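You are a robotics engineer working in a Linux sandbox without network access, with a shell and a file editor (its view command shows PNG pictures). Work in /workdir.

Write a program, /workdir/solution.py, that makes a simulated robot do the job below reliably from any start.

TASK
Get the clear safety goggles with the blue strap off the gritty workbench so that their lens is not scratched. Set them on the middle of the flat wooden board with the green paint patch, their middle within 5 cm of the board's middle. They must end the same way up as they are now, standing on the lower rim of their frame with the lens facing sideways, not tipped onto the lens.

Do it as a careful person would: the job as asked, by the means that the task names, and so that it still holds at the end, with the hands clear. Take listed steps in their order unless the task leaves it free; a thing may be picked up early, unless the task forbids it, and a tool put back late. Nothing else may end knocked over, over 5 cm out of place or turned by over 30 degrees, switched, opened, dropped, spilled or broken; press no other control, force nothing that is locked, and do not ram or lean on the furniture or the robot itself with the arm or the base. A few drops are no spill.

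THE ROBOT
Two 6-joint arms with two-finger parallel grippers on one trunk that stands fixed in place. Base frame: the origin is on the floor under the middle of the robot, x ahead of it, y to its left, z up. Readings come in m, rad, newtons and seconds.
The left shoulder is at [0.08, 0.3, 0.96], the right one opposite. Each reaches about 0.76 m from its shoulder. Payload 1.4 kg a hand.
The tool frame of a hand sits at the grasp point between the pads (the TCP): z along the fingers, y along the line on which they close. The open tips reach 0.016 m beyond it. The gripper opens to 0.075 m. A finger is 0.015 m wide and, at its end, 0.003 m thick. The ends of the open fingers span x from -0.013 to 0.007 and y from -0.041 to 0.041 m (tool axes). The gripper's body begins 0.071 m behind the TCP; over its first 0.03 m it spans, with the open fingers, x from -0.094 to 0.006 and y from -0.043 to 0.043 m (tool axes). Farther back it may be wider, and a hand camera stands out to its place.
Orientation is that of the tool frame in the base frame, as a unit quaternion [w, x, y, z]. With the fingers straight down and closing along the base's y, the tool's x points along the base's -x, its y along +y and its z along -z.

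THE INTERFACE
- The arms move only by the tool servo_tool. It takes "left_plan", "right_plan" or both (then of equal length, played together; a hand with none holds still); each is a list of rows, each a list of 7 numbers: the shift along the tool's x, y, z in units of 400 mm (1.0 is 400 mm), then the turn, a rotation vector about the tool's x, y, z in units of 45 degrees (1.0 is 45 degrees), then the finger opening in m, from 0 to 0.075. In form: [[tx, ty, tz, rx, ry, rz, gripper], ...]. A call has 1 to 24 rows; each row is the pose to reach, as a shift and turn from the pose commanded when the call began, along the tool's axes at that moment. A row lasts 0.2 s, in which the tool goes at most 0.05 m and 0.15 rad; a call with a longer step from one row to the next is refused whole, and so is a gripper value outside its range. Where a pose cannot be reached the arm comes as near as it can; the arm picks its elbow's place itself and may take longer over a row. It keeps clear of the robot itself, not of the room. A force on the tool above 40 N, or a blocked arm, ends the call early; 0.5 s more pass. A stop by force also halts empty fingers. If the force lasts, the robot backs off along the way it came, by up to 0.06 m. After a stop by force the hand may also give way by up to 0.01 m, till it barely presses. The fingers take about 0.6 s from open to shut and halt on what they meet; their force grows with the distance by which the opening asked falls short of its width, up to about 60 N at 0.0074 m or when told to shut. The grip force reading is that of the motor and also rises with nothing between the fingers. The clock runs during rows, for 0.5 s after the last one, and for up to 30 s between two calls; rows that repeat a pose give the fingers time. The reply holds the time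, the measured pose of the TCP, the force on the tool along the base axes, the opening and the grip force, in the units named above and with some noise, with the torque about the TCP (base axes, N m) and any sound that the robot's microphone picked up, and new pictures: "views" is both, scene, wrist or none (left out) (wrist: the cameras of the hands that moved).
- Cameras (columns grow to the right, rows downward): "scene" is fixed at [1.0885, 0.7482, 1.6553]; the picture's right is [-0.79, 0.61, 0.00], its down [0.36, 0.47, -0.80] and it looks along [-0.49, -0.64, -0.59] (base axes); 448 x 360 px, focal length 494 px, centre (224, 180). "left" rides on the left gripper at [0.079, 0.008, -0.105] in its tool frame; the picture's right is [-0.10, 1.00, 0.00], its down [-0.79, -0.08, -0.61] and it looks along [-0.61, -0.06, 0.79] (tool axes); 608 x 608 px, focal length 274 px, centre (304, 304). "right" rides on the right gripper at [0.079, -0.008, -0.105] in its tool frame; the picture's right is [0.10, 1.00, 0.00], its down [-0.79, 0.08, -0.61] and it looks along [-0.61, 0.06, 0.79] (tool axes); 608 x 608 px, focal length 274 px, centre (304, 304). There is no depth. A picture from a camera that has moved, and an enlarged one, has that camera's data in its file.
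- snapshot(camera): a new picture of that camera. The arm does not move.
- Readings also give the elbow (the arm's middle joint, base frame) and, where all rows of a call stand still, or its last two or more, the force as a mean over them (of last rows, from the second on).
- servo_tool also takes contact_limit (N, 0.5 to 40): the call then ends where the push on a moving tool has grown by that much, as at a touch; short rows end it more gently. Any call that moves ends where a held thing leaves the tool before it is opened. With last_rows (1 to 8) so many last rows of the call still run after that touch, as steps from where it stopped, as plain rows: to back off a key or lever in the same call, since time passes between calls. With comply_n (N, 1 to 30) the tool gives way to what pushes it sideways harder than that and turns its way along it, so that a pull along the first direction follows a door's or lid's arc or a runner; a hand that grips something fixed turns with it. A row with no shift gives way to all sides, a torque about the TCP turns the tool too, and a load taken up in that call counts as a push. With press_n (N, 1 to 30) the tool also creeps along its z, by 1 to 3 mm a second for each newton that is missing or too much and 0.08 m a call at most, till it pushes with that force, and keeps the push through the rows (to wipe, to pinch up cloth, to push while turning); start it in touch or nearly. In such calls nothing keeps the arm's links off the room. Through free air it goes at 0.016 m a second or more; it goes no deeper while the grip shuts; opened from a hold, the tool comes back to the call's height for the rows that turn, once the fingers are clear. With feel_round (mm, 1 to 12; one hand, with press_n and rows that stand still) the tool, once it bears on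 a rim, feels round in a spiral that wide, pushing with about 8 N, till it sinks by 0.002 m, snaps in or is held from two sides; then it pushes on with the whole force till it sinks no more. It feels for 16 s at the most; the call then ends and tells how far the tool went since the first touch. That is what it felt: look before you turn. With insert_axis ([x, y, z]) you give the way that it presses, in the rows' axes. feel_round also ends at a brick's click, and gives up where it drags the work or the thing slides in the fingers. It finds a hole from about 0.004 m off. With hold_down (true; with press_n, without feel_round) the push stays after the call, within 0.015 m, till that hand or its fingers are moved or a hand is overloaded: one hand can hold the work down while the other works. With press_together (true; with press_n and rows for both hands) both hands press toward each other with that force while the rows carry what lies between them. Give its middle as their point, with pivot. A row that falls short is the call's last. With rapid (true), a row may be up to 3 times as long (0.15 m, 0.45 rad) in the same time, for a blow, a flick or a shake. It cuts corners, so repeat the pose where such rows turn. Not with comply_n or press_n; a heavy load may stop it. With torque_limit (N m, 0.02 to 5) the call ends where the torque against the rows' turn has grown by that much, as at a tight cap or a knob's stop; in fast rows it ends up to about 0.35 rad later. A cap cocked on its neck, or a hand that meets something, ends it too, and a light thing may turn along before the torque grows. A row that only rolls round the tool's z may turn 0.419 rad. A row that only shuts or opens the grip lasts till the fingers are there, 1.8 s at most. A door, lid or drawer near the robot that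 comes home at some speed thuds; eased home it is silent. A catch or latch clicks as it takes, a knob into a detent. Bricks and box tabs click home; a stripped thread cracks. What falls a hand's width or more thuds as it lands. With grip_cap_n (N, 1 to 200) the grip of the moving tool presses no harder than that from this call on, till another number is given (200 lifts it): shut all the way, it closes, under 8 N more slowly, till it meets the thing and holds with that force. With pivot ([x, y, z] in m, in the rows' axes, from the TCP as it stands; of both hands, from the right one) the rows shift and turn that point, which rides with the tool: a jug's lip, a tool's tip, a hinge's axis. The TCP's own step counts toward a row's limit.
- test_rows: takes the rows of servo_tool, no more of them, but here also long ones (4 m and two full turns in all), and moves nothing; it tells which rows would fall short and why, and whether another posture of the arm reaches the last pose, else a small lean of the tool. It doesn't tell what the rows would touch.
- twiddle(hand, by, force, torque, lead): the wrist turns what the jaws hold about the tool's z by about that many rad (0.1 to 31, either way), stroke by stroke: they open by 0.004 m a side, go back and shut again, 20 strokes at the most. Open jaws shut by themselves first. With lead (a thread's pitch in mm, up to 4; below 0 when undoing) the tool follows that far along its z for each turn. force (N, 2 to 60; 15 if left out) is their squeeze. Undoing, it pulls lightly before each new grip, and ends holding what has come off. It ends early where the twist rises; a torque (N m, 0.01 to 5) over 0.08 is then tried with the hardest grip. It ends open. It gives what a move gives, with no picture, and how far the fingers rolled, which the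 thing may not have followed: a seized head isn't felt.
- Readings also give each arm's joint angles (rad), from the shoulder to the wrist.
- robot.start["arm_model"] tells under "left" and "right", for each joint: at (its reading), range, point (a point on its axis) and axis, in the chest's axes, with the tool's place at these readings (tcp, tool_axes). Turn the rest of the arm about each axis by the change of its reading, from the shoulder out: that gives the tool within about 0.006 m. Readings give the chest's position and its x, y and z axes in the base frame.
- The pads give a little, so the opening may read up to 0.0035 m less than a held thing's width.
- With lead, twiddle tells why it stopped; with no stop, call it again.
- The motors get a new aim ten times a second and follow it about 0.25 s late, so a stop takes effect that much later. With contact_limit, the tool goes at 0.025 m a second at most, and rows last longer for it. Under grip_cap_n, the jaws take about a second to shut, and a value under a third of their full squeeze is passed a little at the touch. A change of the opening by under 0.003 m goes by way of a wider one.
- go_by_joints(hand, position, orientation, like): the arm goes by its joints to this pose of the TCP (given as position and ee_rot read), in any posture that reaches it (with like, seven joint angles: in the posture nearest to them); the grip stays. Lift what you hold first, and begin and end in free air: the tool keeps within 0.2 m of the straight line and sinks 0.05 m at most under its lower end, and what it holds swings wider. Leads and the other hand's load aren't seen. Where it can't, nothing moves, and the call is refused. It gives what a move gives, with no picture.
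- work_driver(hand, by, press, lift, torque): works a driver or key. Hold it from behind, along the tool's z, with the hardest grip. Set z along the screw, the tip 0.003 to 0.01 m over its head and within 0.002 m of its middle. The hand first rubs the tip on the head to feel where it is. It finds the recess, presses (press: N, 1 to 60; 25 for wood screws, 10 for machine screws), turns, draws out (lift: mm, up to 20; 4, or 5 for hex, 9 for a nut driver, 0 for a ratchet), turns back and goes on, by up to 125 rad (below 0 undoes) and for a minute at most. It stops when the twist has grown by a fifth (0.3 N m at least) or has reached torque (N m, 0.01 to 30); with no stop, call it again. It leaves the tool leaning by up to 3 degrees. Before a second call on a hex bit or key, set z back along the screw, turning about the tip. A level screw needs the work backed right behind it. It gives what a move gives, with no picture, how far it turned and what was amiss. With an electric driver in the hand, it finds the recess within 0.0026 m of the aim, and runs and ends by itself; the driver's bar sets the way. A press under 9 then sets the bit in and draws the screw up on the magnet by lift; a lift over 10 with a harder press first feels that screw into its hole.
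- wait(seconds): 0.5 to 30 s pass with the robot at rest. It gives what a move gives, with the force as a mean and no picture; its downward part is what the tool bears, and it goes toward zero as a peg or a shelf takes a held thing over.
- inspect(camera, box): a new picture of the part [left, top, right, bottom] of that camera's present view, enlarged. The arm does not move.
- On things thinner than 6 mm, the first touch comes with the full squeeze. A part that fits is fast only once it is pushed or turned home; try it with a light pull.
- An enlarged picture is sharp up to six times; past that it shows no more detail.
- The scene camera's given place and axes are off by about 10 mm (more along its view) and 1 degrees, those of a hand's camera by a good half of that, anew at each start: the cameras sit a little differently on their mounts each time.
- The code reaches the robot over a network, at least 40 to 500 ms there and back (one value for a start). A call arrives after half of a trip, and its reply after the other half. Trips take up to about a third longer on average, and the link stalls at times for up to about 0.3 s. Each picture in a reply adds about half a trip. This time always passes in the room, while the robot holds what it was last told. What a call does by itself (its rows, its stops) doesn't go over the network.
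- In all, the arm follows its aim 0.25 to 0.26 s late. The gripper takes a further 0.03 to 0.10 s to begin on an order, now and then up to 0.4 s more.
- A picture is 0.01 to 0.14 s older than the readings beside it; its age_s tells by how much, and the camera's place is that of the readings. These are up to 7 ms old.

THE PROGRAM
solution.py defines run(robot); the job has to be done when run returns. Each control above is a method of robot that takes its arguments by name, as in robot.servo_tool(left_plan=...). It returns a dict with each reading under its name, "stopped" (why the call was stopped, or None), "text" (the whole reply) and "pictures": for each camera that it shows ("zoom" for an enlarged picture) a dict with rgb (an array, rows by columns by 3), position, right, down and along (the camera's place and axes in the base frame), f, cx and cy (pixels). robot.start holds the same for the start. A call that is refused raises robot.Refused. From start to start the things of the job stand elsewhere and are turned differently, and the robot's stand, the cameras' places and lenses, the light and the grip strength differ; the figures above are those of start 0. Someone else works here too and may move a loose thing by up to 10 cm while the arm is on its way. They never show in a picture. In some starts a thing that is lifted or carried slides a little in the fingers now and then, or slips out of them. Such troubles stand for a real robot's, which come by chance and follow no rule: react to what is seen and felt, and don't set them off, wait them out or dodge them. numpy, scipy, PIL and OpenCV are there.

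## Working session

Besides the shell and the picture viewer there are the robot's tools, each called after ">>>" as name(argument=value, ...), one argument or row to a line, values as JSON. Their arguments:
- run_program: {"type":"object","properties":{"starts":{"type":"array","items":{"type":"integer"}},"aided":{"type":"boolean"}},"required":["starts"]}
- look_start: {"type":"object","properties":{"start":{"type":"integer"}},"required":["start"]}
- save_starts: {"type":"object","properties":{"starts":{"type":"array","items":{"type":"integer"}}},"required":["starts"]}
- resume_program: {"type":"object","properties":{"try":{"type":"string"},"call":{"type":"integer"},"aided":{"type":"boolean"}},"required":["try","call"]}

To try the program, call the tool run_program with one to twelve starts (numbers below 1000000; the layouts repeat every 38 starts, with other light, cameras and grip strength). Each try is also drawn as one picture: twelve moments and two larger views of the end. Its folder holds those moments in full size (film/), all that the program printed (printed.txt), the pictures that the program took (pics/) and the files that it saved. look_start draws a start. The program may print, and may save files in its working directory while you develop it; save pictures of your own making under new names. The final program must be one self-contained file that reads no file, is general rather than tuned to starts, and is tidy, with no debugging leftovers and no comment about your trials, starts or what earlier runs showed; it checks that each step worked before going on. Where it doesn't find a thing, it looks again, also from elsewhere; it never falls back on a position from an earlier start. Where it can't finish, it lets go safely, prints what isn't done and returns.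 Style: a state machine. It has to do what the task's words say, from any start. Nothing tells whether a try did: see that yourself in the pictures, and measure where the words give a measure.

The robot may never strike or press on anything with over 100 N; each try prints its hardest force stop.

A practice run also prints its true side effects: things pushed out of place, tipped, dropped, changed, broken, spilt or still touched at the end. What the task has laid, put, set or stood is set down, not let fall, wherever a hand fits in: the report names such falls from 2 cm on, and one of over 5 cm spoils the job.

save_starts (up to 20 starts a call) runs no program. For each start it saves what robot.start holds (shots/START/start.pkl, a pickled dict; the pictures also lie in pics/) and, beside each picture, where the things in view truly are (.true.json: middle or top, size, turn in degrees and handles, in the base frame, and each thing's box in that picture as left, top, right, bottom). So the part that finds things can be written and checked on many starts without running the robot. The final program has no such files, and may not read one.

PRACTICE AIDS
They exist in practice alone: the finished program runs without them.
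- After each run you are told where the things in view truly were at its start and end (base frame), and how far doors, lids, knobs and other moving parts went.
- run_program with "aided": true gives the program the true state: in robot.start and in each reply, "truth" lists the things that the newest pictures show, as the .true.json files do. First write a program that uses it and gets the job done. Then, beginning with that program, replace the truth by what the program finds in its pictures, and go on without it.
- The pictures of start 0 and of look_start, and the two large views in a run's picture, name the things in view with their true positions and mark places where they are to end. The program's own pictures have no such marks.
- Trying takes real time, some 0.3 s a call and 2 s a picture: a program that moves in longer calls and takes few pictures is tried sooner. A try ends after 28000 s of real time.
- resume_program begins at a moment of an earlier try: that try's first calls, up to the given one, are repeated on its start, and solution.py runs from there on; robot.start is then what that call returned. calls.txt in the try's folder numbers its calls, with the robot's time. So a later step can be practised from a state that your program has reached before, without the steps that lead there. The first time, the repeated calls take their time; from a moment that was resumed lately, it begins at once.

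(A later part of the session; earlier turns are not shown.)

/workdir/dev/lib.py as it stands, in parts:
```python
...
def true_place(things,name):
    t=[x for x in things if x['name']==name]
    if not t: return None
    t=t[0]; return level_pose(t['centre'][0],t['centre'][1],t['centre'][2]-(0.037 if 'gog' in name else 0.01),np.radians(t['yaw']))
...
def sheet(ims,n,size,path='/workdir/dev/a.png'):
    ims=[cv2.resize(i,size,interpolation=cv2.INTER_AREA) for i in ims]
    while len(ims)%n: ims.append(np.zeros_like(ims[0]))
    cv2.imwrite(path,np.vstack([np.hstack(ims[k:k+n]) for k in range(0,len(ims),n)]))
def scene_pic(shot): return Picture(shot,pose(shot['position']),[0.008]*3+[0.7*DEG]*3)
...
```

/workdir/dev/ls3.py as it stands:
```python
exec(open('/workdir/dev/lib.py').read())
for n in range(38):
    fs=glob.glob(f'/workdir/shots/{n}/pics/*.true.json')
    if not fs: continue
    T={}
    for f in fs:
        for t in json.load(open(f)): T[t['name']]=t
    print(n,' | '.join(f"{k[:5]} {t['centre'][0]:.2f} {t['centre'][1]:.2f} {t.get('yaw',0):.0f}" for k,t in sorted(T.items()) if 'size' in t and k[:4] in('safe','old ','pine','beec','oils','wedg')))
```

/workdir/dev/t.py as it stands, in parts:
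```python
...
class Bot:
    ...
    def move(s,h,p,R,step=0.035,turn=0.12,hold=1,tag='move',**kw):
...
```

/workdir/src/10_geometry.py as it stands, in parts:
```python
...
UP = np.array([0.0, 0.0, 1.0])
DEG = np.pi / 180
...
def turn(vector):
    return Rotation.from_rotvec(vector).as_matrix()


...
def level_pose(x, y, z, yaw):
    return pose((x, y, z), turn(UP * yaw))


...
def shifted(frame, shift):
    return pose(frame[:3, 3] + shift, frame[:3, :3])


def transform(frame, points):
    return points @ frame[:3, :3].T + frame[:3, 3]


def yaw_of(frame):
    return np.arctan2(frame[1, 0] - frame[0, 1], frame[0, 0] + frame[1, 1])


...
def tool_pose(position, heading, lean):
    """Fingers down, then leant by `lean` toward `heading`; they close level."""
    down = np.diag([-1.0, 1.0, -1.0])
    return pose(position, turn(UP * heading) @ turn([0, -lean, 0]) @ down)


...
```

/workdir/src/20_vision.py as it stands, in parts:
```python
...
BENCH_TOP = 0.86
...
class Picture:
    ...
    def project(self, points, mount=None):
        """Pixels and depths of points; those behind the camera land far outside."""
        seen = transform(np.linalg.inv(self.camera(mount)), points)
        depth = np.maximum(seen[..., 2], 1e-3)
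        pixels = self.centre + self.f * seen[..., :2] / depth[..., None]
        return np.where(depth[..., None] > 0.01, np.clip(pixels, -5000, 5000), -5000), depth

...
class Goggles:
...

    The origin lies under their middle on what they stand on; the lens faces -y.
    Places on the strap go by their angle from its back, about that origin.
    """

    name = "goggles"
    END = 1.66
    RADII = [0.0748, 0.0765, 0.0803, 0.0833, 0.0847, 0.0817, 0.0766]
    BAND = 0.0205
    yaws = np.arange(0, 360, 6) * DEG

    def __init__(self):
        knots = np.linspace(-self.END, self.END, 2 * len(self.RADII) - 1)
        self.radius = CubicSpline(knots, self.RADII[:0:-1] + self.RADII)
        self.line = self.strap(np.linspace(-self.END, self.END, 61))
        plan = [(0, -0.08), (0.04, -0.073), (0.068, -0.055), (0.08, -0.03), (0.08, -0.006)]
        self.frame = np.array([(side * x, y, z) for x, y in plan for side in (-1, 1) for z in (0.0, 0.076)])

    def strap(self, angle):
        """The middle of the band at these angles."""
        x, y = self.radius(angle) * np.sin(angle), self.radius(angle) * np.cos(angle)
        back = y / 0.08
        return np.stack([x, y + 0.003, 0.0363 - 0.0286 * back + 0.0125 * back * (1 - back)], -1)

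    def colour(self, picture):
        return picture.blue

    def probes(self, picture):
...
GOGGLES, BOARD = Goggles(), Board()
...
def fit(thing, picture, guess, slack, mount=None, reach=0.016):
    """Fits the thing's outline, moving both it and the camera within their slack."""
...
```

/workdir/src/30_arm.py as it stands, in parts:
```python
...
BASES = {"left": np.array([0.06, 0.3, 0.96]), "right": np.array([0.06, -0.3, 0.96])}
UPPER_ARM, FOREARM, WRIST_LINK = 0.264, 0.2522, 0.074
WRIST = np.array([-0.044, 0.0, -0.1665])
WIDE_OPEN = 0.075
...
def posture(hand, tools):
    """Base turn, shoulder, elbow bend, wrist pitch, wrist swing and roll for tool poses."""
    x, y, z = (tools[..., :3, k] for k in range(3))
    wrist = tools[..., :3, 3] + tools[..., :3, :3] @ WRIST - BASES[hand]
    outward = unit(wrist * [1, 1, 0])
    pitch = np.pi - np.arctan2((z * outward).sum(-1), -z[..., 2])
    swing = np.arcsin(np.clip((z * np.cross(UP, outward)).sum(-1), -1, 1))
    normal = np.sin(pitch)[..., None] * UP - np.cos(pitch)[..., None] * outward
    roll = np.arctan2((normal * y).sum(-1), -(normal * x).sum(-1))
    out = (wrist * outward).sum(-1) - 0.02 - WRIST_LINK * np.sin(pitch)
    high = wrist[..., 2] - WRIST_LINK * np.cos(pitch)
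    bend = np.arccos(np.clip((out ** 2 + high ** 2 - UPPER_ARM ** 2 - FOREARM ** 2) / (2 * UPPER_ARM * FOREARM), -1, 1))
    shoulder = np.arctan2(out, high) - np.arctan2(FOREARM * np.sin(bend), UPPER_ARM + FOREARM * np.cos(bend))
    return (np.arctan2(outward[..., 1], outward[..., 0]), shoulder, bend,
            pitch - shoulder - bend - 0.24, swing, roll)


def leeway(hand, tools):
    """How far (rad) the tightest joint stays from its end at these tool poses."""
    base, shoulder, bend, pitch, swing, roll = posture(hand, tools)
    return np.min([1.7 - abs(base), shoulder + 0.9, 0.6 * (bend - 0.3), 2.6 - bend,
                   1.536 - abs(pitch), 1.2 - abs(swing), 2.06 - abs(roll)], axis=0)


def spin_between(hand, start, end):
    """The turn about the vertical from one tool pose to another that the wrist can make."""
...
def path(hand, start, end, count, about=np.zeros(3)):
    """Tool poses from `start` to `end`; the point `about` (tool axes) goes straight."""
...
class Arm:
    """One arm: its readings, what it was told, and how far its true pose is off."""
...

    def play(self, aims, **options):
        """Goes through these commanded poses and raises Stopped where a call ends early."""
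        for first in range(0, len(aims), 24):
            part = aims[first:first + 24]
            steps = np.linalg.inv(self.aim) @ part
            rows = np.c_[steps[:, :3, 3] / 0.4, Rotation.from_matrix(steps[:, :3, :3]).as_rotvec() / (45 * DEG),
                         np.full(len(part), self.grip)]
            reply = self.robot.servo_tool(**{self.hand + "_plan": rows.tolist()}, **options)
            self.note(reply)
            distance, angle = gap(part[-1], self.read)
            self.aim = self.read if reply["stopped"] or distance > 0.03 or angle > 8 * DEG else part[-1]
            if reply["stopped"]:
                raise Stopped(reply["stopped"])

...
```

```bash
cd /workdir; sed -i 's/for t in json.load(open(f)): T/for t in (lambda j: j["things"] if isinstance(j,dict) else j)(json.load(open(f))): T/' dev/ls3.py; python3 dev/ls3.py; cat runs/007_start13/out.txt
```

```text
0 oilst 0.80 0.28 -90 | old p 0.54 0.17 6 | pine  0.81 -0.23 -90 | safet 0.62 -0.10 134
1 beech 0.60 -0.04 -90 | oilst 0.60 0.23 -90 | old p 0.39 0.08 -86 | pine  0.60 -0.28 -90 | safet 0.44 -0.26 -3 | wedge 0.67 0.44 -111
2 beech 0.66 -0.04 -90 | oilst 0.65 0.23 -90 | old p 0.45 0.28 -4 | pine  0.66 -0.28 -90 | safet 0.48 -0.05 -36 | wedge 0.72 0.44 -111
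4 beech 0.66 0.01 -90 | oilst 0.65 0.28 -90 | old p 0.45 0.18 135 | pine  0.66 -0.23 -90 | safet 0.47 -0.09 -46 | wedge 0.72 0.49 -111
6 oilst 0.70 0.23 -90 | old p 0.45 0.23 10 | pine  0.70 -0.28 -90 | safet 0.53 -0.27 -49
7 beech 0.66 -0.04 -90 | oilst 0.65 0.23 -90 | old p 0.46 0.06 -23 | pine  0.66 -0.28 -90 | safet 0.43 -0.22 87 | wedge 0.72 0.44 -111
8 beech 0.66 -0.04 -90 | oilst 0.65 0.23 -90 | old p 0.44 0.25 101 | pine  0.66 -0.28 -90 | safet 0.47 -0.23 155
9 beech 0.60 -0.10 -90 | oilst 0.60 0.18 -90 | old p 0.38 0.07 29 | pine  0.60 -0.34 -90 | safet 0.41 -0.24 29 | wedge 0.67 0.39 -111
10 oilst 0.80 0.18 -90 | old p 0.57 0.21 165 | safet 0.55 -0.30 -89
11 beech 0.70 -0.10 -90 | oilst 0.70 0.18 -90 | old p 0.51 0.22 11 | pine  0.70 -0.34 -90 | safet 0.51 -0.08 -159 | wedge 0.77 0.39 -111
12 oilst 0.60 0.18 -90 | old p 0.47 0.03 -180 | pine  0.60 -0.34 -90 | safet 0.43 -0.26 -141 | wedge 0.67 0.39 -111
13 oilst 0.65 0.23 -90 | old p 0.49 0.11 171 | pine  0.66 -0.28 -90 | safet 0.45 -0.19 1 | wedge 0.72 0.44 -111
14 beech 0.70 0.01 -90 | old p 0.53 0.17 14 | pine  0.70 -0.23 -90 | safet 0.53 -0.19 33 | wedge 0.77 0.49 -111
15 beech 0.60 -0.04 -90 | oilst 0.60 0.23 -90 | old p 0.38 0.13 136 | pine  0.60 -0.28 -90 | safet 0.42 -0.14 14 | wedge 0.67 0.44 -111
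16 beech 0.66 0.01 -90 | oilst 0.65 0.28 -90 | old p 0.50 0.13 174 | pine  0.66 -0.23 -90 | safet 0.42 -0.14 58 | wedge 0.72 0.49 -111
17 beech 0.66 -0.04 -90 | oilst 0.65 0.23 -90 | old p 0.48 0.06 3 | pine  0.66 -0.28 -90 | safet 0.48 -0.19 10 | wedge 0.72 0.44 -111
19 beech 0.60 -0.10 -90 | oilst 0.60 0.18 -90 | old p 0.37 0.15 23 | pine  0.60 -0.34 -90 | safet 0.43 -0.18 -97 | wedge 0.67 0.39 -111
20 beech 0.66 -0.04 -90 | oilst 0.65 0.23 -90 | old p 0.52 0.13 -4 | pine  0.66 -0.28 -90 | safet 0.49 -0.12 -83 | wedge 0.72 0.44 -111
21 beech 0.70 0.01 -90 | oilst 0.70 0.28 -90 | old p 0.49 0.29 79 | pine  0.70 -0.23 -90 | safet 0.49 -0.19 155
22 oilst 0.70 0.23 -90 | old p 0.51 0.10 114 | pine  0.70 -0.28 -90 | safet 0.51 -0.19 -27 | wedge 0.77 0.44 -111
23 beech 0.66 -0.10 -90 | oilst 0.65 0.18 -90 | old p 0.43 0.22 -41 | pine  0.66 -0.34 -90 | safet 0.46 -0.22 151 | wedge 0.72 0.39 -111
24 beech 0.60 -0.10 -90 | oilst 0.60 0.18 -90 | old p 0.39 0.12 15 | pine  0.60 -0.34 -90 | safet 0.40 -0.12 86 | wedge 0.67 0.39 -111
25 beech 0.70 -0.10 -90 | oilst 0.70 0.18 -90 | old p 0.48 0.15 82 | pine  0.70 -0.34 -90 | safet 0.52 -0.09 -70
26 beech 0.70 -0.04 -90 | oilst 0.70 0.23 -90 | old p 0.51 0.22 95 | pine  0.70 -0.28 -90 | safet 0.48 0.01 -25
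27 oilst 0.60 0.18 -90 | old p 0.47 0.14 176 | pine  0.60 -0.34 -90 | safet 0.38 -0.28 121 | wedge 0.67 0.39 -111
28 oilst 0.65 0.28 -90 | old p 0.44 0.18 -114 | pine  0.66 -0.23 -90 | safet 0.46 -0.19 -62
29 beech 0.66 -0.04 -90 | oilst 0.65 0.23 -90 | old p 0.48 0.19 -14 | pine  0.66 -0.28 -90 | safet 0.41 -0.06 -84 | wedge 0.72 0.44 -111
30 beech 0.60 0.01 -90 | oilst 0.60 0.28 -90 | old p 0.42 0.24 -47 | pine  0.60 -0.23 -90 | safet 0.38 -0.15 -172 | wedge 0.67 0.49 -111
31 beech 0.60 -0.04 -90 | oilst 0.60 0.23 -90 | old p 0.40 0.21 -153 | pine  0.60 -0.28 -90 | safet 0.38 -0.19 -169 | wedge 0.67 0.44 -111
32 oilst 0.65 0.23 -90 | old p 0.45 0.27 93 | pine  0.66 -0.28 -90 | safet 0.44 -0.23 -77
33 beech 0.60 -0.04 -90 | oilst 0.60 0.23 -90 | old p 0.38 0.10 -150 | pine  0.60 -0.28 -90 | safet 0.42 -0.23 42 | wedge 0.67 0.44 -111
35 beech 0.66 -0.04 -90 | oilst 0.65 0.23 -90 | old p 0.49 0.25 -165 | pine  0.66 -0.28 -90 | safet 0.48 -0.11 175
36 beech 0.60 -0.04 -90 | oilst 0.60 0.23 -90 | old p 0.43 0.16 -39 | pine  0.60 -0.28 -90 | safet 0.35 -0.08 -93 | wedge 0.67 0.44 -111
37 beech 0.70 -0.04 -90 | oilst 0.70 0.23 -90 | old p 0.55 0.23 -13 | pine  0.70 -0.28 -90 | safet 0.48 -0.10 -174 | wedge 0.77 0.44 -111
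78 unreachable
68 unreachable
58 toward 40 at [ 2  0 -2][ 0.3  0.3 -0.3] 1.0 | open 0.0052 moved [ 4 -4  0][0. 0. 4.] | shut [ 5 -1 -4][0.7 0.7 0.8] 1.0 | lifted [ 5 -1 -4][1.1 0.5 0.5] 1.0 0.0052 tilt 1
48 toward 30 at [-1 -1  2][0.5 0.4 0.4] 1.0 | open 0.0049 moved [ 5 -2  1][0. 0. 3.] | shut [-1 -1  2][1.7 0.4 4.1] 1.0 | lifted [-1 -1  1][2.1 0.3 4.2] 1.0 0.0049 tilt 2
38 toward 20 at [-1 -1  0][-0.5  0.  -0.4] 1.0 | open 0.0041 moved [ 4 -5  0][0. 0. 4.] | shut [ 1 -1  1][1.1 0.2 3.1] 1.0 | lifted [-3 -1  2][3.2 0.3 5.4] 1.0 0.0041 tilt 1
26 toward 20 at [1 1 1][0.1 0.5 0. ] 0.99 | open 0.004 moved [2 2 1][0. 0. 1.] | shut [-1 -2 -1][1.  1.1 3.5] 0.99 | lifted [-2 -2 -1][0.8 0.9 3.7] 1.0 0.004 tilt 1
13 toward 10 at [-2  0  1][-0.4  0.1 -0.6] 1.0 | open 0.0044 moved [ 3 -2  0][0. 0. 2.] | shut [-3 -2  4][0.9 0.9 3.4] 0.99 | lifted [-3 -2  4][1.3 0.9 3.6] 0.99 0.0043 tilt 1
0 away 10 at [-1  1 -2][-0.3  0.5 -1.4] 0.99 | open 0.0035 moved [6 3 2][0. 0. 5.] | shut [-1 -1  0][-0.   0.9  4.9] 0.99 | lifted [-1 -1  0][-0.5  0.7  4.8] 0.99 0.0035 tilt 2
-13 away 10 at [-1  2 -1][ 0.2  0.4 -0.4] 0.99 | open 0.004 moved [-3  3  2][ 0.  0. -1.] | shut [-1 -1  0][-0.7  0.8 -1.7] 0.99 | lifted [-2 -1  0][-1.   0.6 -1. ] 0.99 0.004 tilt 2
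-26 away 10 at [0 1 1][ 0.1  0.6 -0.4] 0.99 | open 0.0044 moved [6 6 0][0. 0. 5.] | shut [ 0 -1  1][1.5 1.2 4.9] 0.99 | lifted [ 0 -1  1][1.4 1.2 5.1] 0.99 0.0044 tilt 1
-38 away 10 at [-1  0 -1][ 0.3  0.1 -0.5] 0.97 | open 0.0046 moved [1 4 1][0. 0. 2.] | shut [ 1 -1  0][-1.   0.2  0.9] 0.99 | lifted [ 0 -1  0][-0.9  0.2  0.9] 0.99 0.0046 tilt 1
-48 away 10 at [-1  0  0][0.1 0.5 0. ] 0.98 | open 0.0042 moved [2 3 0][0. 0. 3.] | shut [ 0 -1  0][-0.4  0.2  2.1] 0.99 | lifted [ 0 -1  0][0.5 0.3 2.5] 0.99 0.0042 tilt 3
-58 away 0 at [-2 -2  0][-0.1  0.2 -0.5] 0.99 | open 0.0059 moved [1 4 1][0. 0. 2.] | shut [-1 -2  1][-1.8  0.9  1.9] 0.99 | lifted [-1 -2  1][-1.7  1.   1.9] 1.0 0.0059 tilt 1
-68 away 0 at [0 0 0][ 0.3  0.  -0.6] 1.0 | open 0.0046 moved [1 9 0][0. 0. 6.] | shut [-1 -1  3][0.6 1.1 4.7] 1.0 | lifted [ 0 -1  2][0.6 1.  5. ] 0.99 0.0046 tilt 2
-78 away 0 at [-1  0  0][-0.   0.6 -1.3] 1.0 | open 0.0053 moved [ 1 13  1][ 0.  0. 10.] | shut [-3 -1  2][-1.3  1.4  6.4] 1.0 | lifted [-3 -1  2][-1.   0.9  7.7] 0.99 0.0053 tilt 1
```

```bash
cd /workdir; python3 - <<'E'
import re
s=open('src/30_arm.py').read()
s=s.replace('''    base, shoulder, bend, pitch, swing, roll = posture(hand, tools)
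    return np.min([1.7 - abs(base), shoulder + 0.9, 0.6 * (bend - 0.3), 2.6 - bend,
                   1.536 - abs(pitch), 1.2 - abs(swing), 2.06 - abs(roll)], axis=0)
''','''    base, shoulder, bend, pitch, swing, roll, stretch = posture(hand, tools)
    return np.min([1.7 - abs(base), shoulder + 0.9, (FULL_STRETCH - stretch) / 0.17, 2.6 - bend,
                   1.536 - abs(pitch), 1.2 - abs(swing), 2.06 - abs(roll)], axis=0)
''')
s=s.replace('''            pitch - shoulder - bend - 0.24, swing, roll)''','''            pitch - shoulder - bend - 0.24, swing, roll, np.hypot(out, high))''')
s=s.replace('''UPPER_ARM, FOREARM, WRIST_LINK = 0.264, 0.2522, 0.074
''','''UPPER_ARM, FOREARM, WRIST_LINK, FULL_STRETCH = 0.264, 0.2522, 0.074, 0.511
''')
s=s.replace('''"""Base turn, shoulder, elbow bend, wrist pitch, wrist swing and roll for tool poses."""''','''"""The six joint angles for tool poses, and how far the arm stretches for them."""''')
open('src/30_arm.py','w').write(s)
E
cat > src/40_plan.py <<'E'

# ---------------------------------------------------------------------------
# Choosing a hand, a grip on the strap and a place to set the goggles down
# ---------------------------------------------------------------------------

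CARRY_HEIGHT = 0.04         # of the goggles' foot over the bench
HOVER_HEIGHT = 0.12         # of the tool over what the goggles stand on
LEAST_LEEWAY, AMPLE_LEEWAY = 0.04, 0.2
RELAY_COST = 0.12
HAND_CORNERS = np.array([(x, side * y, z) for side in (-1, 1) for x, y, z in (
    (0.0, 0.03, 0.0), (-0.032, 0.04, -0.025), (-0.094, 0.043, -0.071), (0.1, 0.025, -0.105))])


def strap_grips():
    """Tool poses in the goggles' axes that pinch the strap and keep off the frame, with their costs."""
    grips, costs = [], []
    for angle in np.array([-66, -57, -48, -38, -26, -13, 0, 13, 26, 38, 48, 57, 66]) * DEG:
        for way in (-1, 1):
            point = GOGGLES.strap(angle)
            along = (GOGGLES.strap(angle + 0.01) - point) * way
            for lean in np.array([0, 8, 15, 25, 33, 40]) * DEG:
                if abs(angle) > 45 * DEG and (way * angle > 0) != (lean > 20 * DEG):
                    continue
                height = max(point[2], 0.016 * np.cos(lean) + 0.007 * np.sin(lean) + 0.004)
                grips.append(tool_pose((*point[:2], height), np.arctan2(along[1], along[0]), lean))
                costs.append(0.04 * abs(abs(angle) - 42 * DEG) + 0.05 * lean ** 2)
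    return np.array(grips), np.array(costs)


GRIPS, GRIP_COSTS = strap_grips()


def places_on_board(board):
    """Places about the board's middle, with costs that favour frame and strap both resting on it."""
    places, costs = [], []
    for skew in np.arange(-90, 90, 10) * DEG:
        for along in (-0.018, 0.0, 0.018):
            for half_turn in (0, np.pi):
                place = board @ level_pose(0, along, BOARD.THICK, skew + half_turn)
                across = transform(np.linalg.inv(board) @ place, GOGGLES.feet)[:, 0]
                centring = np.clip((across.min() + across.max()) / 2, -0.01, 0.01)
                places.append(shifted(place, -centring * board[:3, 0]))
                costs.append(0.01 * abs(skew) + 0.15 * max(abs(skew) - 20 * DEG, 0) + 1.5 * abs(along))
    return np.array(places), np.array(costs)


def places_on_bench(goggles, board):
    """Places between the goggles and the board, no nearer the bench's edge than these lie."""
    edge = min(transform(goggles, GOGGLES.feet)[:, 0].min(), board[0, 3] - 0.03)
    places = []
    for y in np.linspace(goggles[1, 3], board[1, 3], 9):
        for yaw in np.arange(0, 360, 15) * DEG:
            x = edge + 0.01 - (GOGGLES.feet @ turn(UP * yaw).T)[:, 0].min()
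            place = level_pose(x, y, BENCH_TOP, yaw)
            if BOARD.distance(board, place) > GOGGLES.REACH + 0.04:
                places.append(place)
    return np.array(places).reshape(-1, 4, 4)


def ease(arm, places, grips):
    """How well the arm makes each grip at each place: far from its joints' ends and
    with the hand not much beyond the goggles, where the tools at the back of the bench lie."""
    tools = places[:, None] @ grips[None]
    hovering = tools.copy()
    hovering[..., 2, 3] = places[:, None, 2, 3] + HOVER_HEIGHT
    room = np.minimum(arm.leeway(tools), arm.leeway(hovering))
    corners = HAND_CORNERS @ tools[..., :3, :3].swapaxes(-1, -2) + tools[..., None, :3, 3]
    beyond = (corners[..., 0] - places[:, None, None, 0, 3] - GOGGLES.REACH) * (corners[..., 2] < BENCH_TOP + 0.085)
    return np.where(room > LEAST_LEEWAY, np.minimum(room, AMPLE_LEEWAY) - 4 * np.maximum(beyond.max(-1), 0), -np.inf)


def carried(place):
    return level_pose(*place[:2, 3], BENCH_TOP + CARRY_HEIGHT, yaw_of(place))


@dataclass
class Move:
    """One pick and set-down; `final` unless it only brings the goggles within better reach."""
    arm: Arm
    grip: np.ndarray
    place: np.ndarray
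    final: bool
    worth: float


def best_move(arms, options, goggles, board):
    """The best Move among `options`, triples of an arm, its grips and their costs; None if none will do."""
    targets, target_costs = places_on_board(board)
    stops = places_on_bench(goggles, board)
    onward = np.max([np.minimum(ease(arm, stops, GRIPS), (ease(arm, targets, GRIPS) - target_costs[:, None]).max(0))
                     - GRIP_COSTS for arm in arms], axis=(0, 2))
    places = np.r_[targets, stops]
    moves = []
    for arm, grips, costs in options:
        worth = np.minimum(ease(arm, goggles[None], grips), ease(arm, places, grips)) - costs
        worth[:len(targets)] -= target_costs[:, None]
        worth[len(targets):] = (0.7 * np.minimum(worth[len(targets):], onward[:, None])
                                + 0.15 * (worth[len(targets):] + onward[:, None]) - RELAY_COST)
        for i, k in zip(*np.unravel_index(np.argsort(-worth, axis=None)[:200], worth.shape)):
            way = path(arm.hand, carried(goggles) @ grips[k], carried(places[i]) @ grips[k], 12,
                       np.linalg.inv(grips[k])[:3, 3])
            if np.isfinite(worth[i, k]) and arm.leeway(way).min() > LEAST_LEEWAY:
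                moves.append(Move(arm, grips[k], places[i], i < len(targets), worth[i, k]))
                break
    return max(moves, key=lambda move: move.worth, default=None)

E
python3 - <<'E'
s=open('/workdir/src/20_vision.py').read()
s=s.replace('''    BAND = 0.0205
''','''    BAND = 0.0205
    REACH = 0.089
    feet = np.array([(-0.043, -0.04, 0), (0.043, -0.04, 0), (0, 0.079, 0)])
''')
s=s.replace('''    def colour(self, picture):
        return np.maximum(picture.wood, picture.paint)
''','''    def distance(self, place, other):
        """How far outside the board's outline the origin of `other` lies."""
        local = (np.linalg.inv(place) @ other)[:2, 3]
        return np.linalg.norm(np.maximum(abs(local) - self.HALF[:2], 0))

    def colour(self, picture):
        return np.maximum(picture.wood, picture.paint)
''')
open('/workdir/src/20_vision.py','w').write(s)
s=open('/workdir/src/30_arm.py').read()
s=s.replace('''    def play(self, aims, **options):''','''    def leeway(self, tools):
        """The joints' leeway where the tool truly is at these poses."""
        told = tools.copy()
        told[..., :3, :3] = turn(-self.error[3:]) @ tools[..., :3, :3]
        told[..., :3, 3] -= self.error[:3]
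        return leeway(self.hand, told)

    def play(self, aims, **options):''')
open('/workdir/src/30_arm.py','w').write(s)
E
cat > dev/t_plan.py <<'E'
exec(open('/workdir/dev/lib.py').read())
import sys
class R: pass
def layout(n):
    fs=glob.glob(f'/workdir/shots/{n}/pics/*.true.json')
    if not fs: return None
    T={}
    for f in fs:
        j=json.load(open(f))
        for t in (j['things'] if isinstance(j,dict) else j): T[t['name']]=t
    return list(T.values())
def ginfo(G):
    a=np.arctan2(G[0,3],G[1,3]-0.003); lean=np.arccos(-G[2,2]); h=-G[:3,0]; t=np.array([np.cos(a),-np.sin(a),0])
    return f"a{a/DEG:4.0f} {'to' if (h@t)*a>0 else 'aw'} l{lean/DEG:3.0f}"
def desc(m,g,b):
    rel=np.linalg.inv(b)@m.place
    sp=spin_between(m.arm.hand,g@m.grip,m.place@m.grip)
    return f"{m.arm.hand[0]} {ginfo(m.grip)} {'FIN' if m.final else 'via'} w{m.worth:5.2f} lee {m.arm.leeway(g@m.grip):.2f} {m.arm.leeway(m.place@m.grip):.2f} spin{sp/DEG:5.0f} "+(f"skew{(yaw_of(rel)/DEG+90)%180-90:4.0f} off {rel[0,3]*1000:.0f},{rel[1,3]*1000:.0f}" if m.final else f"{m.place[0,3]:.2f},{m.place[1,3]:.2f}")
if __name__=='__main__':
  r=R(); r.start=pickle.load(open('/workdir/shots/0/start.pkl','rb'))
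  arms=[Arm(r,h) for h in ('left','right')]
  for n in range(38):
    th=layout(n)
    if not th: continue
    g=true_place(th,'safety goggles'); b=true_place(th,'old painted board'); out=[]
    t0=time.time()
    for k in range(3):
        m=best_move(arms,[(a,GRIPS,GRIP_COSTS) for a in arms],g,b)
        if m is None: out.append('NONE'); break
        out.append(desc(m,g,b)); g=m.place
        if m.final: break
    print(n,' || '.join(out),round(time.time()-t0,1))
E
python3 dev/t_plan.py
```

```text
0 NONE 1.1
1 r a -38 aw l 25 FIN w 0.18 lee 0.77 0.52 spin   77 skew -20 off -10,0 0.9
2 l a -38 aw l 33 FIN w 0.18 lee 0.53 0.66 spin   32 skew   0 off 0,0 0.4
4 l a -38 aw l 40 FIN w 0.17 lee 0.58 0.72 spin    1 skew   0 off 0,0 0.4
6 r a -38 aw l 33 via w 0.06 lee 0.49 0.65 spin  109 0.50,-0.02 || l a  48 to l 33 FIN w 0.18 lee 0.51 0.78 spin  -50 skew   0 off 0,0 1.5
7 r a  48 to l 33 FIN w 0.18 lee 0.61 0.50 spin   50 skew -20 off -10,0 0.6
8 r a -38 to l 25 via w 0.06 lee 0.75 0.49 spin   -5 0.46,0.01 || l a  26 aw l 25 FIN w 0.18 lee 0.51 0.59 spin  -39 skew  10 off -7,0 1.3
9 r a -38 aw l 25 FIN w 0.19 lee 0.57 0.51 spin    0 skew   0 off 0,0 0.7
10 NONE 1.1
11 r a  26 aw l 25 via w 0.05 lee 0.55 0.57 spin  -36 0.50,-0.04 || l a  38 aw l 40 FIN w 0.17 lee 0.53 0.90 spin   26 skew   0 off -0,0 1.2
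12 r a  38 aw l 33 FIN w 0.18 lee 0.73 0.52 spin  -29 skew  10 off -7,0 0.8
13 r a -38 aw l 40 FIN w 0.07 lee 0.59 0.44 spin   30 skew  40 off 4,18 0.7
14 NONE 1.0
15 r a  38 to l 40 FIN w 0.17 lee 0.64 0.57 spin  122 skew   0 off -0,-0 0.4
16 l a -38 to l 40 FIN w 0.17 lee 0.47 0.49 spin   96 skew -20 off 10,0 0.3
17 r a -38 aw l 40 FIN w 0.17 lee 0.66 0.48 spin    3 skew  10 off -7,0 0.7
19 r a  38 aw l 40 FIN w 0.14 lee 0.67 0.50 spin  -60 skew   0 off 0,0 0.7
20 NONE 0.9
21 r a -38 to l 33 via w 0.06 lee 0.84 0.47 spin   10 0.50,-0.01 || l a  38 aw l 33 FIN w 0.18 lee 0.46 0.53 spin   74 skew -20 off -10,0 1.4
22 r a -26 aw l 40 FIN w 0.04 lee 0.65 0.46 spin   91 skew -50 off -1,18 0.7
23 r a -38 to l 15 via w 0.06 lee 0.63 0.51 spin  -16 0.47,-0.05 || l a  38 aw l 33 FIN w 0.18 lee 0.57 0.66 spin    4 skew   0 off 0,0 1.1
24 l a  26 aw l 33 FIN w 0.17 lee 0.51 0.81 spin  109 skew   0 off 0,-0 0.2
25 NONE 0.9
26 l a -38 aw l 33 FIN w 0.18 lee 0.72 0.49 spin  -40 skew  20 off 10,0 0.6
27 r a  66 to l 40 FIN w 0.12 lee 0.27 0.44 spin   35 skew -20 off 10,18 0.8
28 r a -38 aw l 33 via w 0.06 lee 0.48 0.92 spin   77 0.44,-0.05 || l a  38 to l 33 FIN w 0.18 lee 0.58 0.74 spin   51 skew   0 off 0,0 1.1
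29 l a -38 aw l 40 FIN w 0.13 lee 0.64 0.68 spin   70 skew   0 off 0,0 0.4
30 r a  38 aw l  8 via w 0.07 lee 0.71 0.60 spin  -23 0.38,-0.06 || l a  38 aw l 25 FIN w 0.19 lee 0.49 0.69 spin  -32 skew   0 off -0,0 1.3
31 r a  38 aw l  0 via w 0.07 lee 0.58 0.21 spin  -56 0.40,-0.09 || l a  38 aw l 25 FIN w 0.19 lee 0.48 0.90 spin   72 skew   0 off 0,-0 1.1
32 r a -66 aw l 15 via w 0.06 lee 0.50 0.61 spin  107 0.44,-0.04 || l a  38 to l 25 FIN w 0.19 lee 0.48 0.72 spin   63 skew   0 off 0,0 1.5
33 r a -38 aw l 25 FIN w 0.18 lee 0.63 0.53 spin    8 skew  20 off 10,0 0.7
35 r a -38 to l 33 via w 0.06 lee 0.66 0.61 spin  -25 0.50,-0.02 || l a  38 aw l 33 FIN w 0.18 lee 0.53 0.93 spin   45 skew   0 off 0,0 1.1
36 l a -38 aw l 40 FIN w 0.09 lee 0.73 0.60 spin   54 skew   0 off 0,0 0.2
37 r a  26 aw l 25 via w 0.06 lee 0.83 0.61 spin  -21 0.47,-0.02 || l a  38 aw l 33 FIN w 0.18 lee 0.55 0.80 spin    2 skew   0 off -0,0 1.1
```

```bash
cd /workdir; cat > dev/t.py <<'E'
exec(open('/workdir/dev/t_plan.py').read().split("if __name__")[0])
r=R(); r.start=pickle.load(open('/workdir/shots/0/start.pkl','rb'))
arms=[Arm(r,h) for h in ('left','right')]
for n in (20,14):
    th=layout(n); g=true_place(th,'safety goggles'); b=true_place(th,'old painted board')
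    for a in arms:
        e=ease(a,g[None],GRIPS)[0]
        print(n,a.hand,np.isfinite(e).sum(),[(ginfo(GRIPS[k]),round(e[k],2)) for k in np.argsort(-e)[:5]])
        e=ease(a,places_on_board(b)[0],GRIPS); print('  board',np.isfinite(e).sum(),e.max())
    print(len(places_on_bench(g,b)))
    T=g@GRIPS[40]; print(np.round(posture('right',T),2))
for x in (0.4,0.5,0.55,0.6,0.65,0.7):
    print(x,[ (round(float(leeway('right',tool_pose((x,-0.3,0.89),0,l*DEG))),2),round(float(leeway('right',tool_pose((x,-0.3,0.98),0,l*DEG))),2)) for l in (0,15,25,40)])
E
python3 dev/t.py
```

```text
20 left 0 [('a -66 to l 25', np.float64(-inf)), ('a -66 to l 33', np.float64(-inf)), ('a -66 to l 40', np.float64(-inf)), ('a -66 aw l  0', np.float64(-inf)), ('a -66 aw l  8', np.float64(-inf))]
  board 1953 0.2
20 right 1 [('a  38 aw l 40', np.float64(0.02)), ('a -66 to l 25', np.float64(-inf)), ('a -66 to l 40', np.float64(-inf)), ('a -66 to l 33', np.float64(-inf)), ('a -66 aw l  8', np.float64(-inf))]
  board 2 0.056189678205651065
0
[ 0.53  1.28  0.    1.71 -0.57  1.74  0.56]
14 left 0 [('a -66 to l 25', np.float64(-inf)), ('a -66 to l 33', np.float64(-inf)), ('a -66 to l 40', np.float64(-inf)), ('a -66 aw l  0', np.float64(-inf)), ('a -66 aw l  8', np.float64(-inf))]
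  board 2023 0.2
14 right 36 [('a -38 aw l 25', np.float64(0.2)), ('a -38 aw l 15', np.float64(0.2)), ('a -38 aw l 40', np.float64(0.2)), ('a -38 aw l 33', np.float64(0.2)), ('a -48 aw l 15', np.float64(0.2))]
  board 0 -inf
72
[ 0.29  0.36  1.6   0.43  0.29 -0.48  0.36]
0.4 [(0.46, 0.12), (0.8, 0.45), (0.73, 0.67), (0.45, 0.7)]
0.5 [(0.1, -0.31), (0.44, 0.19), (0.68, 0.41), (0.85, 0.78)]
0.55 [(-0.18, -0.38), (0.17, -0.06), (0.41, 0.17), (0.79, 0.54)]
0.6 [(-0.46, -0.65), (-0.11, -0.32), (0.14, -0.08), (0.51, 0.29)]
0.65 [(-0.74, -0.92), (-0.39, -0.58), (-0.14, -0.34), (0.23, 0.03)]
0.7 [(-1.03, -1.19), (-0.67, -0.85), (-0.42, -0.61), (-0.05, -0.23)]
```

```bash
cd /workdir; cat > dev/t.py <<'E'
exec(open('/workdir/dev/t_plan.py').read().split("if __name__")[0])
n=20
th=layout(n); g=true_place(th,'safety goggles'); b=true_place(th,'old painted board')
print(g)
for G in GRIPS:
    if ' aw' not in ginfo(G) or abs(np.arctan2(G[0,3],G[1,3]))<0.6: continue
    T=g@G; H=T.copy(); H[2,3]=0.98
    print(ginfo(G),np.round(T[:3,3],3),np.round(posture('right',T),2),np.round(posture('right',H),2),np.round([leeway('right',T),leeway('right',H)],2))
E
python3 dev/t.py
```

```text
[[ 0.12186934  0.99254615  0.          0.487     ]
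 [-0.99254615  0.12186934  0.         -0.115     ]
 [ 0.          0.          1.          0.86      ]
 [ 0.          0.          0.          1.        ]]
a -66 aw l  0 [ 0.515 -0.034  0.887] [0.47 1.27 0.   1.63 0.   0.71 0.56] [0.47 1.12 0.   1.78 0.   0.71 0.6 ] [-0.32 -0.52]
a -66 aw l  8 [ 0.515 -0.034  0.887] [ 0.5   1.25  0.    1.55 -0.09  0.74  0.54] [ 0.5   1.1   0.    1.7  -0.09  0.74  0.58] [-0.18 -0.4 ]
a -66 aw l 15 [ 0.515 -0.034  0.887] [ 0.53  1.23  0.    1.48 -0.18  0.75  0.52] [ 0.53  1.08  0.    1.63 -0.18  0.75  0.56] [-0.06 -0.28]
a -57 aw l  0 [ 0.527 -0.039  0.883] [0.44 1.28 0.   1.63 0.   0.96 0.56] [0.44 1.12 0.   1.78 0.   0.96 0.6 ] [-0.31 -0.52]
a -57 aw l  8 [ 0.527 -0.039  0.883] [ 0.48  1.26  0.    1.57 -0.12  0.99  0.55] [ 0.48  1.1   0.    1.73 -0.12  0.99  0.58] [-0.21 -0.43]
a -57 aw l 15 [ 0.527 -0.039  0.883] [ 0.51  1.25  0.    1.52 -0.22  1.01  0.53] [ 0.51  1.09  0.    1.68 -0.22  1.01  0.57] [-0.12 -0.35]
a -48 aw l  0 [ 0.538 -0.046  0.88 ] [0.41 1.28 0.   1.62 0.   1.14 0.56] [0.41 1.12 0.   1.78 0.   1.14 0.6 ] [-0.3  -0.51]
a -48 aw l  8 [ 0.538 -0.046  0.881] [ 0.45  1.26  0.    1.58 -0.13  1.18  0.55] [ 0.45  1.1   0.    1.74 -0.13  1.18  0.59] [-0.23 -0.45]
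a -48 aw l 15 [ 0.538 -0.046  0.881] [ 0.49  1.26  0.    1.55 -0.25  1.2   0.54] [ 0.49  1.09  0.    1.72 -0.25  1.2   0.58] [-0.17 -0.4 ]
a -38 aw l  0 [ 0.548 -0.057  0.88 ] [0.38 1.28 0.   1.62 0.   1.31 0.56] [0.38 1.12 0.   1.78 0.   1.31 0.59] [-0.28 -0.49]
a -38 aw l  8 [ 0.548 -0.057  0.881] [ 0.43  1.27  0.    1.61 -0.14  1.35  0.55] [ 0.43  1.1   0.    1.77 -0.14  1.35  0.59] [-0.24 -0.46]
a -38 aw l 15 [ 0.548 -0.057  0.881] [ 0.46  1.26  0.    1.59 -0.26  1.38  0.55] [ 0.46  1.1   0.    1.75 -0.26  1.38  0.59] [-0.21 -0.44]
a -38 aw l 25 [ 0.548 -0.057  0.881] [ 0.52  1.26  0.    1.58 -0.43  1.43  0.54] [ 0.52  1.1   0.    1.74 -0.43  1.43  0.58] [-0.18 -0.4 ]
a -38 aw l 33 [ 0.548 -0.057  0.881] [ 0.56  1.27  0.    1.58 -0.57  1.47  0.54] [ 0.56  1.11  0.    1.74 -0.57  1.47  0.57] [-0.16 -0.37]
a -38 aw l 40 [ 0.548 -0.057  0.881] [ 0.6   1.29  0.    1.58 -0.7   1.51  0.54] [ 0.6   1.12  0.    1.74 -0.7   1.51  0.57] [-0.14 -0.35]
a  38 aw l  0 [ 0.56  -0.157  0.88 ] [ 0.34  1.28  0.    1.63  0.   -0.82  0.55] [ 0.34  1.11  0.    1.79  0.   -0.82  0.59] [-0.25 -0.46]
a  38 aw l  8 [ 0.56  -0.157  0.881] [ 0.31  1.25  0.    1.55  0.1  -0.85  0.53] [ 0.31  1.09  0.    1.72  0.1  -0.85  0.57] [-0.13 -0.36]
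a  38 aw l 15 [ 0.56  -0.157  0.881] [ 0.28  1.17  0.14  1.42  0.2  -0.86  0.51] [ 0.28  1.07  0.    1.66  0.2  -0.86  0.55] [-0.02 -0.26]
a  38 aw l 25 [ 0.56  -0.157  0.881] [ 0.23  0.91  0.65  1.06  0.34 -0.88  0.49] [ 0.23  1.06  0.    1.57  0.34 -0.88  0.53] [ 0.13 -0.11]
a  38 aw l 33 [ 0.56  -0.157  0.881] [ 0.19  0.81  0.87  0.87  0.46 -0.88  0.47] [ 0.19  0.89  0.33  1.33  0.46 -0.88  0.51] [0.25 0.01]
a  38 aw l 40 [ 0.56  -0.157  0.881] [ 0.16  0.74  1.03  0.7   0.57 -0.87  0.45] [ 0.16  0.74  0.63  1.1   0.57 -0.87  0.49] [0.36 0.12]
a  48 aw l  0 [ 0.553 -0.169  0.88 ] [ 0.31  1.27  0.    1.63  0.   -0.65  0.55] [ 0.31  1.11  0.    1.79  0.   -0.65  0.59] [-0.22 -0.44]
a  48 aw l  8 [ 0.553 -0.169  0.881] [ 0.28  1.25  0.    1.54  0.09 -0.67  0.52] [ 0.28  1.08  0.    1.71  0.09 -0.67  0.56] [-0.08 -0.31]
a  48 aw l 15 [ 0.553 -0.169  0.881] [ 0.26  1.01  0.46  1.23  0.17 -0.68  0.5 ] [ 0.26  1.06  0.    1.64  0.17 -0.68  0.54] [ 0.05 -0.19]
a  57 aw l  0 [ 0.544 -0.179  0.883] [ 0.28  1.27  0.    1.64  0.   -0.46  0.54] [ 0.28  1.1   0.    1.8   0.   -0.46  0.58] [-0.19 -0.41]
a  57 aw l  8 [ 0.544 -0.179  0.883] [ 0.26  1.2   0.07  1.5   0.06 -0.48  0.52] [ 0.26  1.07  0.    1.7   0.06 -0.48  0.55] [-0.03 -0.26]
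a  57 aw l 15 [ 0.544 -0.179  0.883] [ 0.24  0.92  0.63  1.13  0.12 -0.49  0.49] [ 0.24  1.05  0.    1.62  0.12 -0.49  0.53] [ 0.12 -0.12]
a  66 aw l  0 [ 0.534 -0.187  0.887] [ 0.25  1.25  0.    1.65  0.   -0.21  0.54] [ 0.25  1.1   0.    1.8   0.   -0.21  0.57] [-0.15 -0.36]
a  66 aw l  8 [ 0.534 -0.187  0.887] [ 0.24  1.04  0.39  1.34  0.03 -0.22  0.51] [ 0.24  1.06  0.    1.7   0.03 -0.22  0.55] [ 0.03 -0.2 ]
a  66 aw l 15 [ 0.534 -0.187  0.887] [ 0.23  0.83  0.76  1.05  0.06 -0.22  0.48] [ 0.23  1.04  0.    1.61  0.06 -0.22  0.52] [ 0.19 -0.07]<string>:13: RuntimeWarning: invalid value encountered in arccos
```

```bash
cd /workdir; ls runs/007_start13/pics | head -50; ls runs/004_start1/pics | head -60; cat dev/t_shape.py | head -60
```

```text
000_left.json
000_left.png
000_right.json
000_right.png
000_scene.json
000_scene.png
003_right.json
003_right.png
006_right.json
006_right.png
008_right.json
008_right.png
011_right.json
011_right.png
013_right.json
013_right.png
019_scene.json
019_scene.png
021_right.json
021_right.png
023_right.json
023_right.png
028_right.json
028_right.png
030_right.json
030_right.png
033_right.json
033_right.png
040_scene.json
040_scene.png
042_right.json
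042_right.png
044_right.json
044_right.png
048_right.json
048_right.png
050_right.json
050_right.png
052_right.json
052_right.png
060_scene.json
060_scene.png
062_right.json
062_right.png
064_right.json
064_right.png
069_right.json
069_right.png
071_right.json
071_right.png
000_left.json
000_left.png
000_right.json
000_right.png
000_scene.json
000_scene.png
003_right.json
003_right.png
003_scene.json
003_scene.png
004_zoom.json
004_zoom.png
005_right.json
005_right.png
006_right.json
006_right.png
008_right.json
008_right.png
009_right.json
009_right.png
011_right.json
011_right.png
014_right.json
014_right.png
exec(open('/workdir/dev/lib.py').read())
HAND=[0.004]*3+[3*DEG]*3
V=[]
for run,tags in [(f'005_start{s}',('zoomg','over','side')) for s in [0,2,10,11,14,17,20,21,25,37]]+[('004_start1',('look',)),('006_start16',('pre','pre2','at')),('006_start17',('pre','pre2','at'))]:
    L=pickle.load(open(f'runs/{run}/log.pkl','rb'))
    r=L[0][1]; off=max((camera_offset(Picture(r['pictures']['right'],tool_of(r,'right'),HAND),r['right_opening']) for t,r in L if t in('over','look','pre')),key=lambda o:o[1])[0]
    for t,r in L:
        if t not in tags: continue
        tp=true_place(r['truth'],'safety goggles')
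        if tp is None: continue
        pic=scene_pic(r['pictures']['zoom']) if t=='zoomg' else Picture(r['pictures']['right'],tool_of(r,'right'),HAND,off)
        s=fit(GOGGLES,pic,tp,[0.0005]*3+[0.3*DEG]*3,reach=0.025); V.append([run,t,pic,tp,s])
class G2(Goggles):
    def __init__(s,m):
        s.RADII=list(m[:7]); s.END=m[7]; s.m=m; s.BAND=m[11]; Goggles.__init__(s)
    def strap(s,a):
        x,y=s.radius(a)*np.sin(a),s.radius(a)*np.cos(a); b=y/0.08
        return np.stack([x,y+0.001,s.m[8]+s.m[9]*b+s.m[10]*b*(1-b)],-1)
m=np.r_[Goggles.RADII,Goggles.END,0.036,-0.0275,0.0123,0.018]
for it in range(5):
    G=G2(m); H=np.zeros((12,12)); gv=np.zeros(12)
    for v in V:
        run,t,pic,tp,s=v; s=v[4]=fit(G,pic,tp,[0.0005]*3+[0.3*DEG]*3,reach=0.025)
        if s.match<0.6: continue
        P=lambda G,q:pic.project(transform(tp,G.edges(None)[0]),nudged(s.mount@np.linalg.inv(np.eye(4)),q))
        tp=s.place; z=np.zeros(6); px,dep=P(G,z); loc,al,inn=G.edges(None)
        way=unit(pic.project(transform(tp,loc+0.001*al),s.mount)[0]-px); n=np.c_[-way[:,1],way[:,0]]
        w=((px-pic.project(transform(tp,inn),s.mount)[0])*n).sum(1); n*=np.sign(w)[:,None]
        sc=pic.f/dep
        e,ok=seek_edges(pic,pic.blue,px,n,max(3,round(0.003*np.median(sc))),abs(w))
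        J=np.stack([((P(G2(m+1e-5*np.eye(12)[k]),z)[0]-px)*n).sum(1)/1e-5 for k in range(12)]+[((P(G,1e-5*np.eye(6)[k])[0]-px)*n).sum(1)/1e-5 for k in range(6)],1)
        W=ok/(1+(e/sc/0.001)**2)**2/(0.0015*sc)**2
        A=J.T@(J*W[:,None]); b=J.T@(W*e); cur=np.r_[s.mount[:3,3]-pic.mount[:3,3],turn_between(pic.mount,s.mount)]
        A[12:,12:]+=np.diag(1/pic.slack**2); b[12:]-=cur/pic.slack**2
        K=A[:12,12:]@np.linalg.inv(A[12:,12:]); H+=A[:12,:12]-K@A[12:,:12]; gv+=b[:12]-K@b[12:]
    # the back of the band touches the bench
    c=lambda m:G2(m).strap(np.array(0.))[2]-m[11]/2; j=np.array([(c(m+1e-5*np.eye(12)[k])-c(m))/1e-5 for k in range(12)])
    H+=np.outer(j,j)/0.0003**2; gv-=j*c(m)/0.0003**2
    m=m+np.linalg.solve(H,gv)
print(repr(np.round(m,4)),G2(m).line.max(0))
ims=[]
for run,t,pic,tp,s in V:
    if t!='zoomg': print(run,t,round(s.match,2),np.round((s.mount-pic.mount)[:3,3]*1000),np.round(turn_between(pic.mount,s.mount)/DEG,1))
for run,t,pic,tp,s in sorted(V,key=lambda v:v[4].match)[:8]: ims.append(draw(G,pic,s)[80:480,100:560])
sheet(ims,4,(400,350))
```

View /workdir/runs/007_start13/film.png

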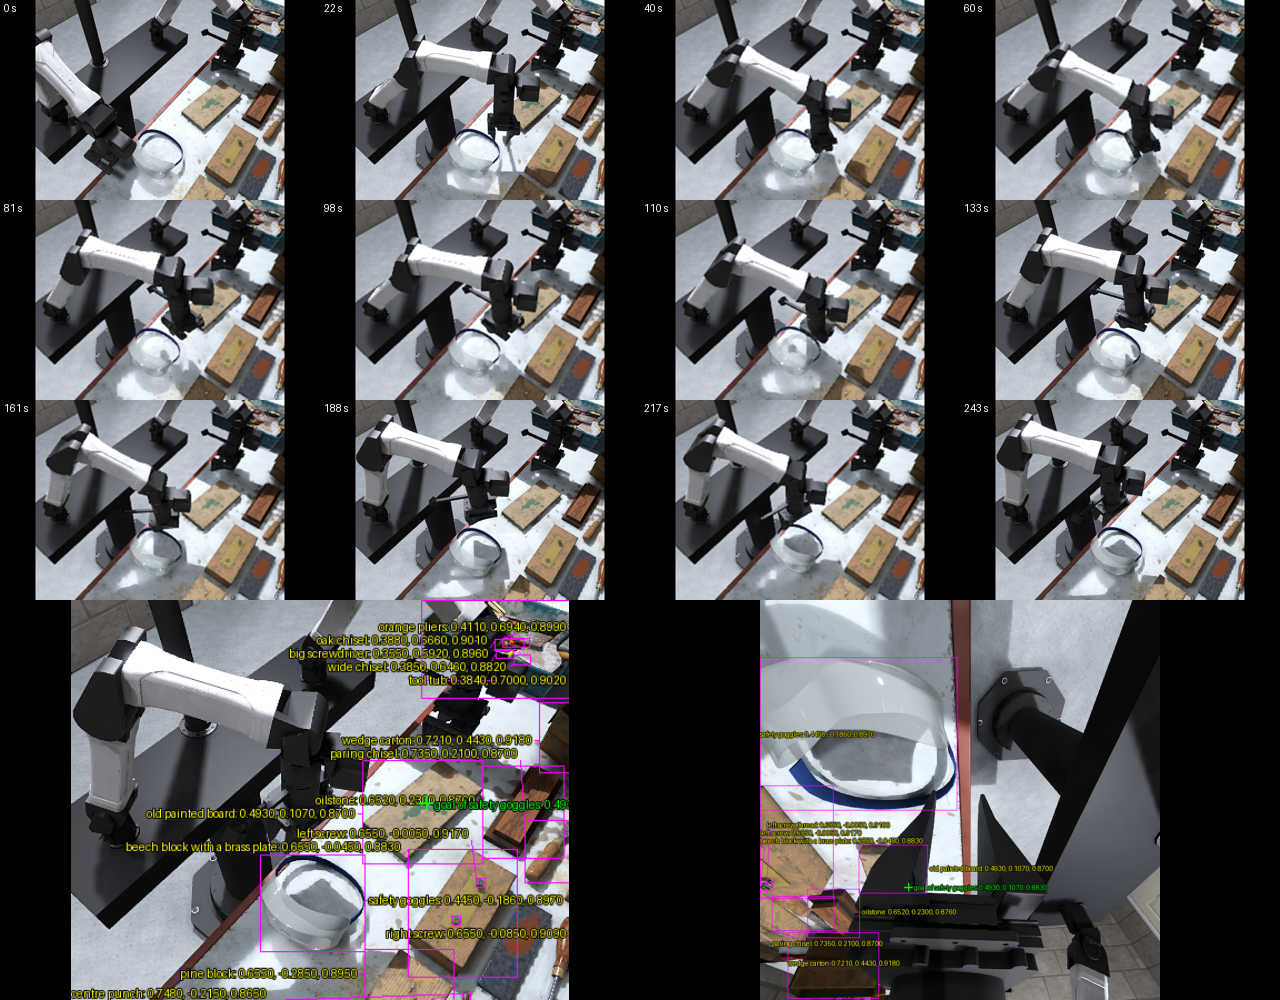

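```bash
cd /workdir; cat > dev/t.py <<'E'
exec(open('/workdir/dev/lib.py').read())
ims=[]
for s in [0,2,10,11,14,17,20,21,25,37]:
    L=pickle.load(open(f'runs/005_start{s}/log.pkl','rb'))
    for t,r in L:
        if t=='zoomg':
            sh=r['pictures']['zoom']; pic=scene_pic(sh); tp=true_place(r['truth'],'safety goggles')
            f=fit(GOGGLES,pic,tp,[0.0005]*3+[0.3*DEG]*3,reach=0.025)
            im=sh['rgb'][...,::-1].copy()
            for u in pic.project(transform(f.place,GOGGLES.frame),f.mount)[0]: cv2.circle(im,(int(u[0]),int(u[1])),2,(0,0,255),-1)
            c=pic.project(transform(f.place,np.array([[0,0,0.035]])),f.mount); w=int(0.11*pic.f/c[1][0]); c=c[0][0]
            ims.append(cv2.getRectSubPix(im,(2*w,2*w),(float(c[0]),float(c[1]))))
sheet(ims,4,(400,400))
E
python3 dev/t.py
```

```text
(no output)
```

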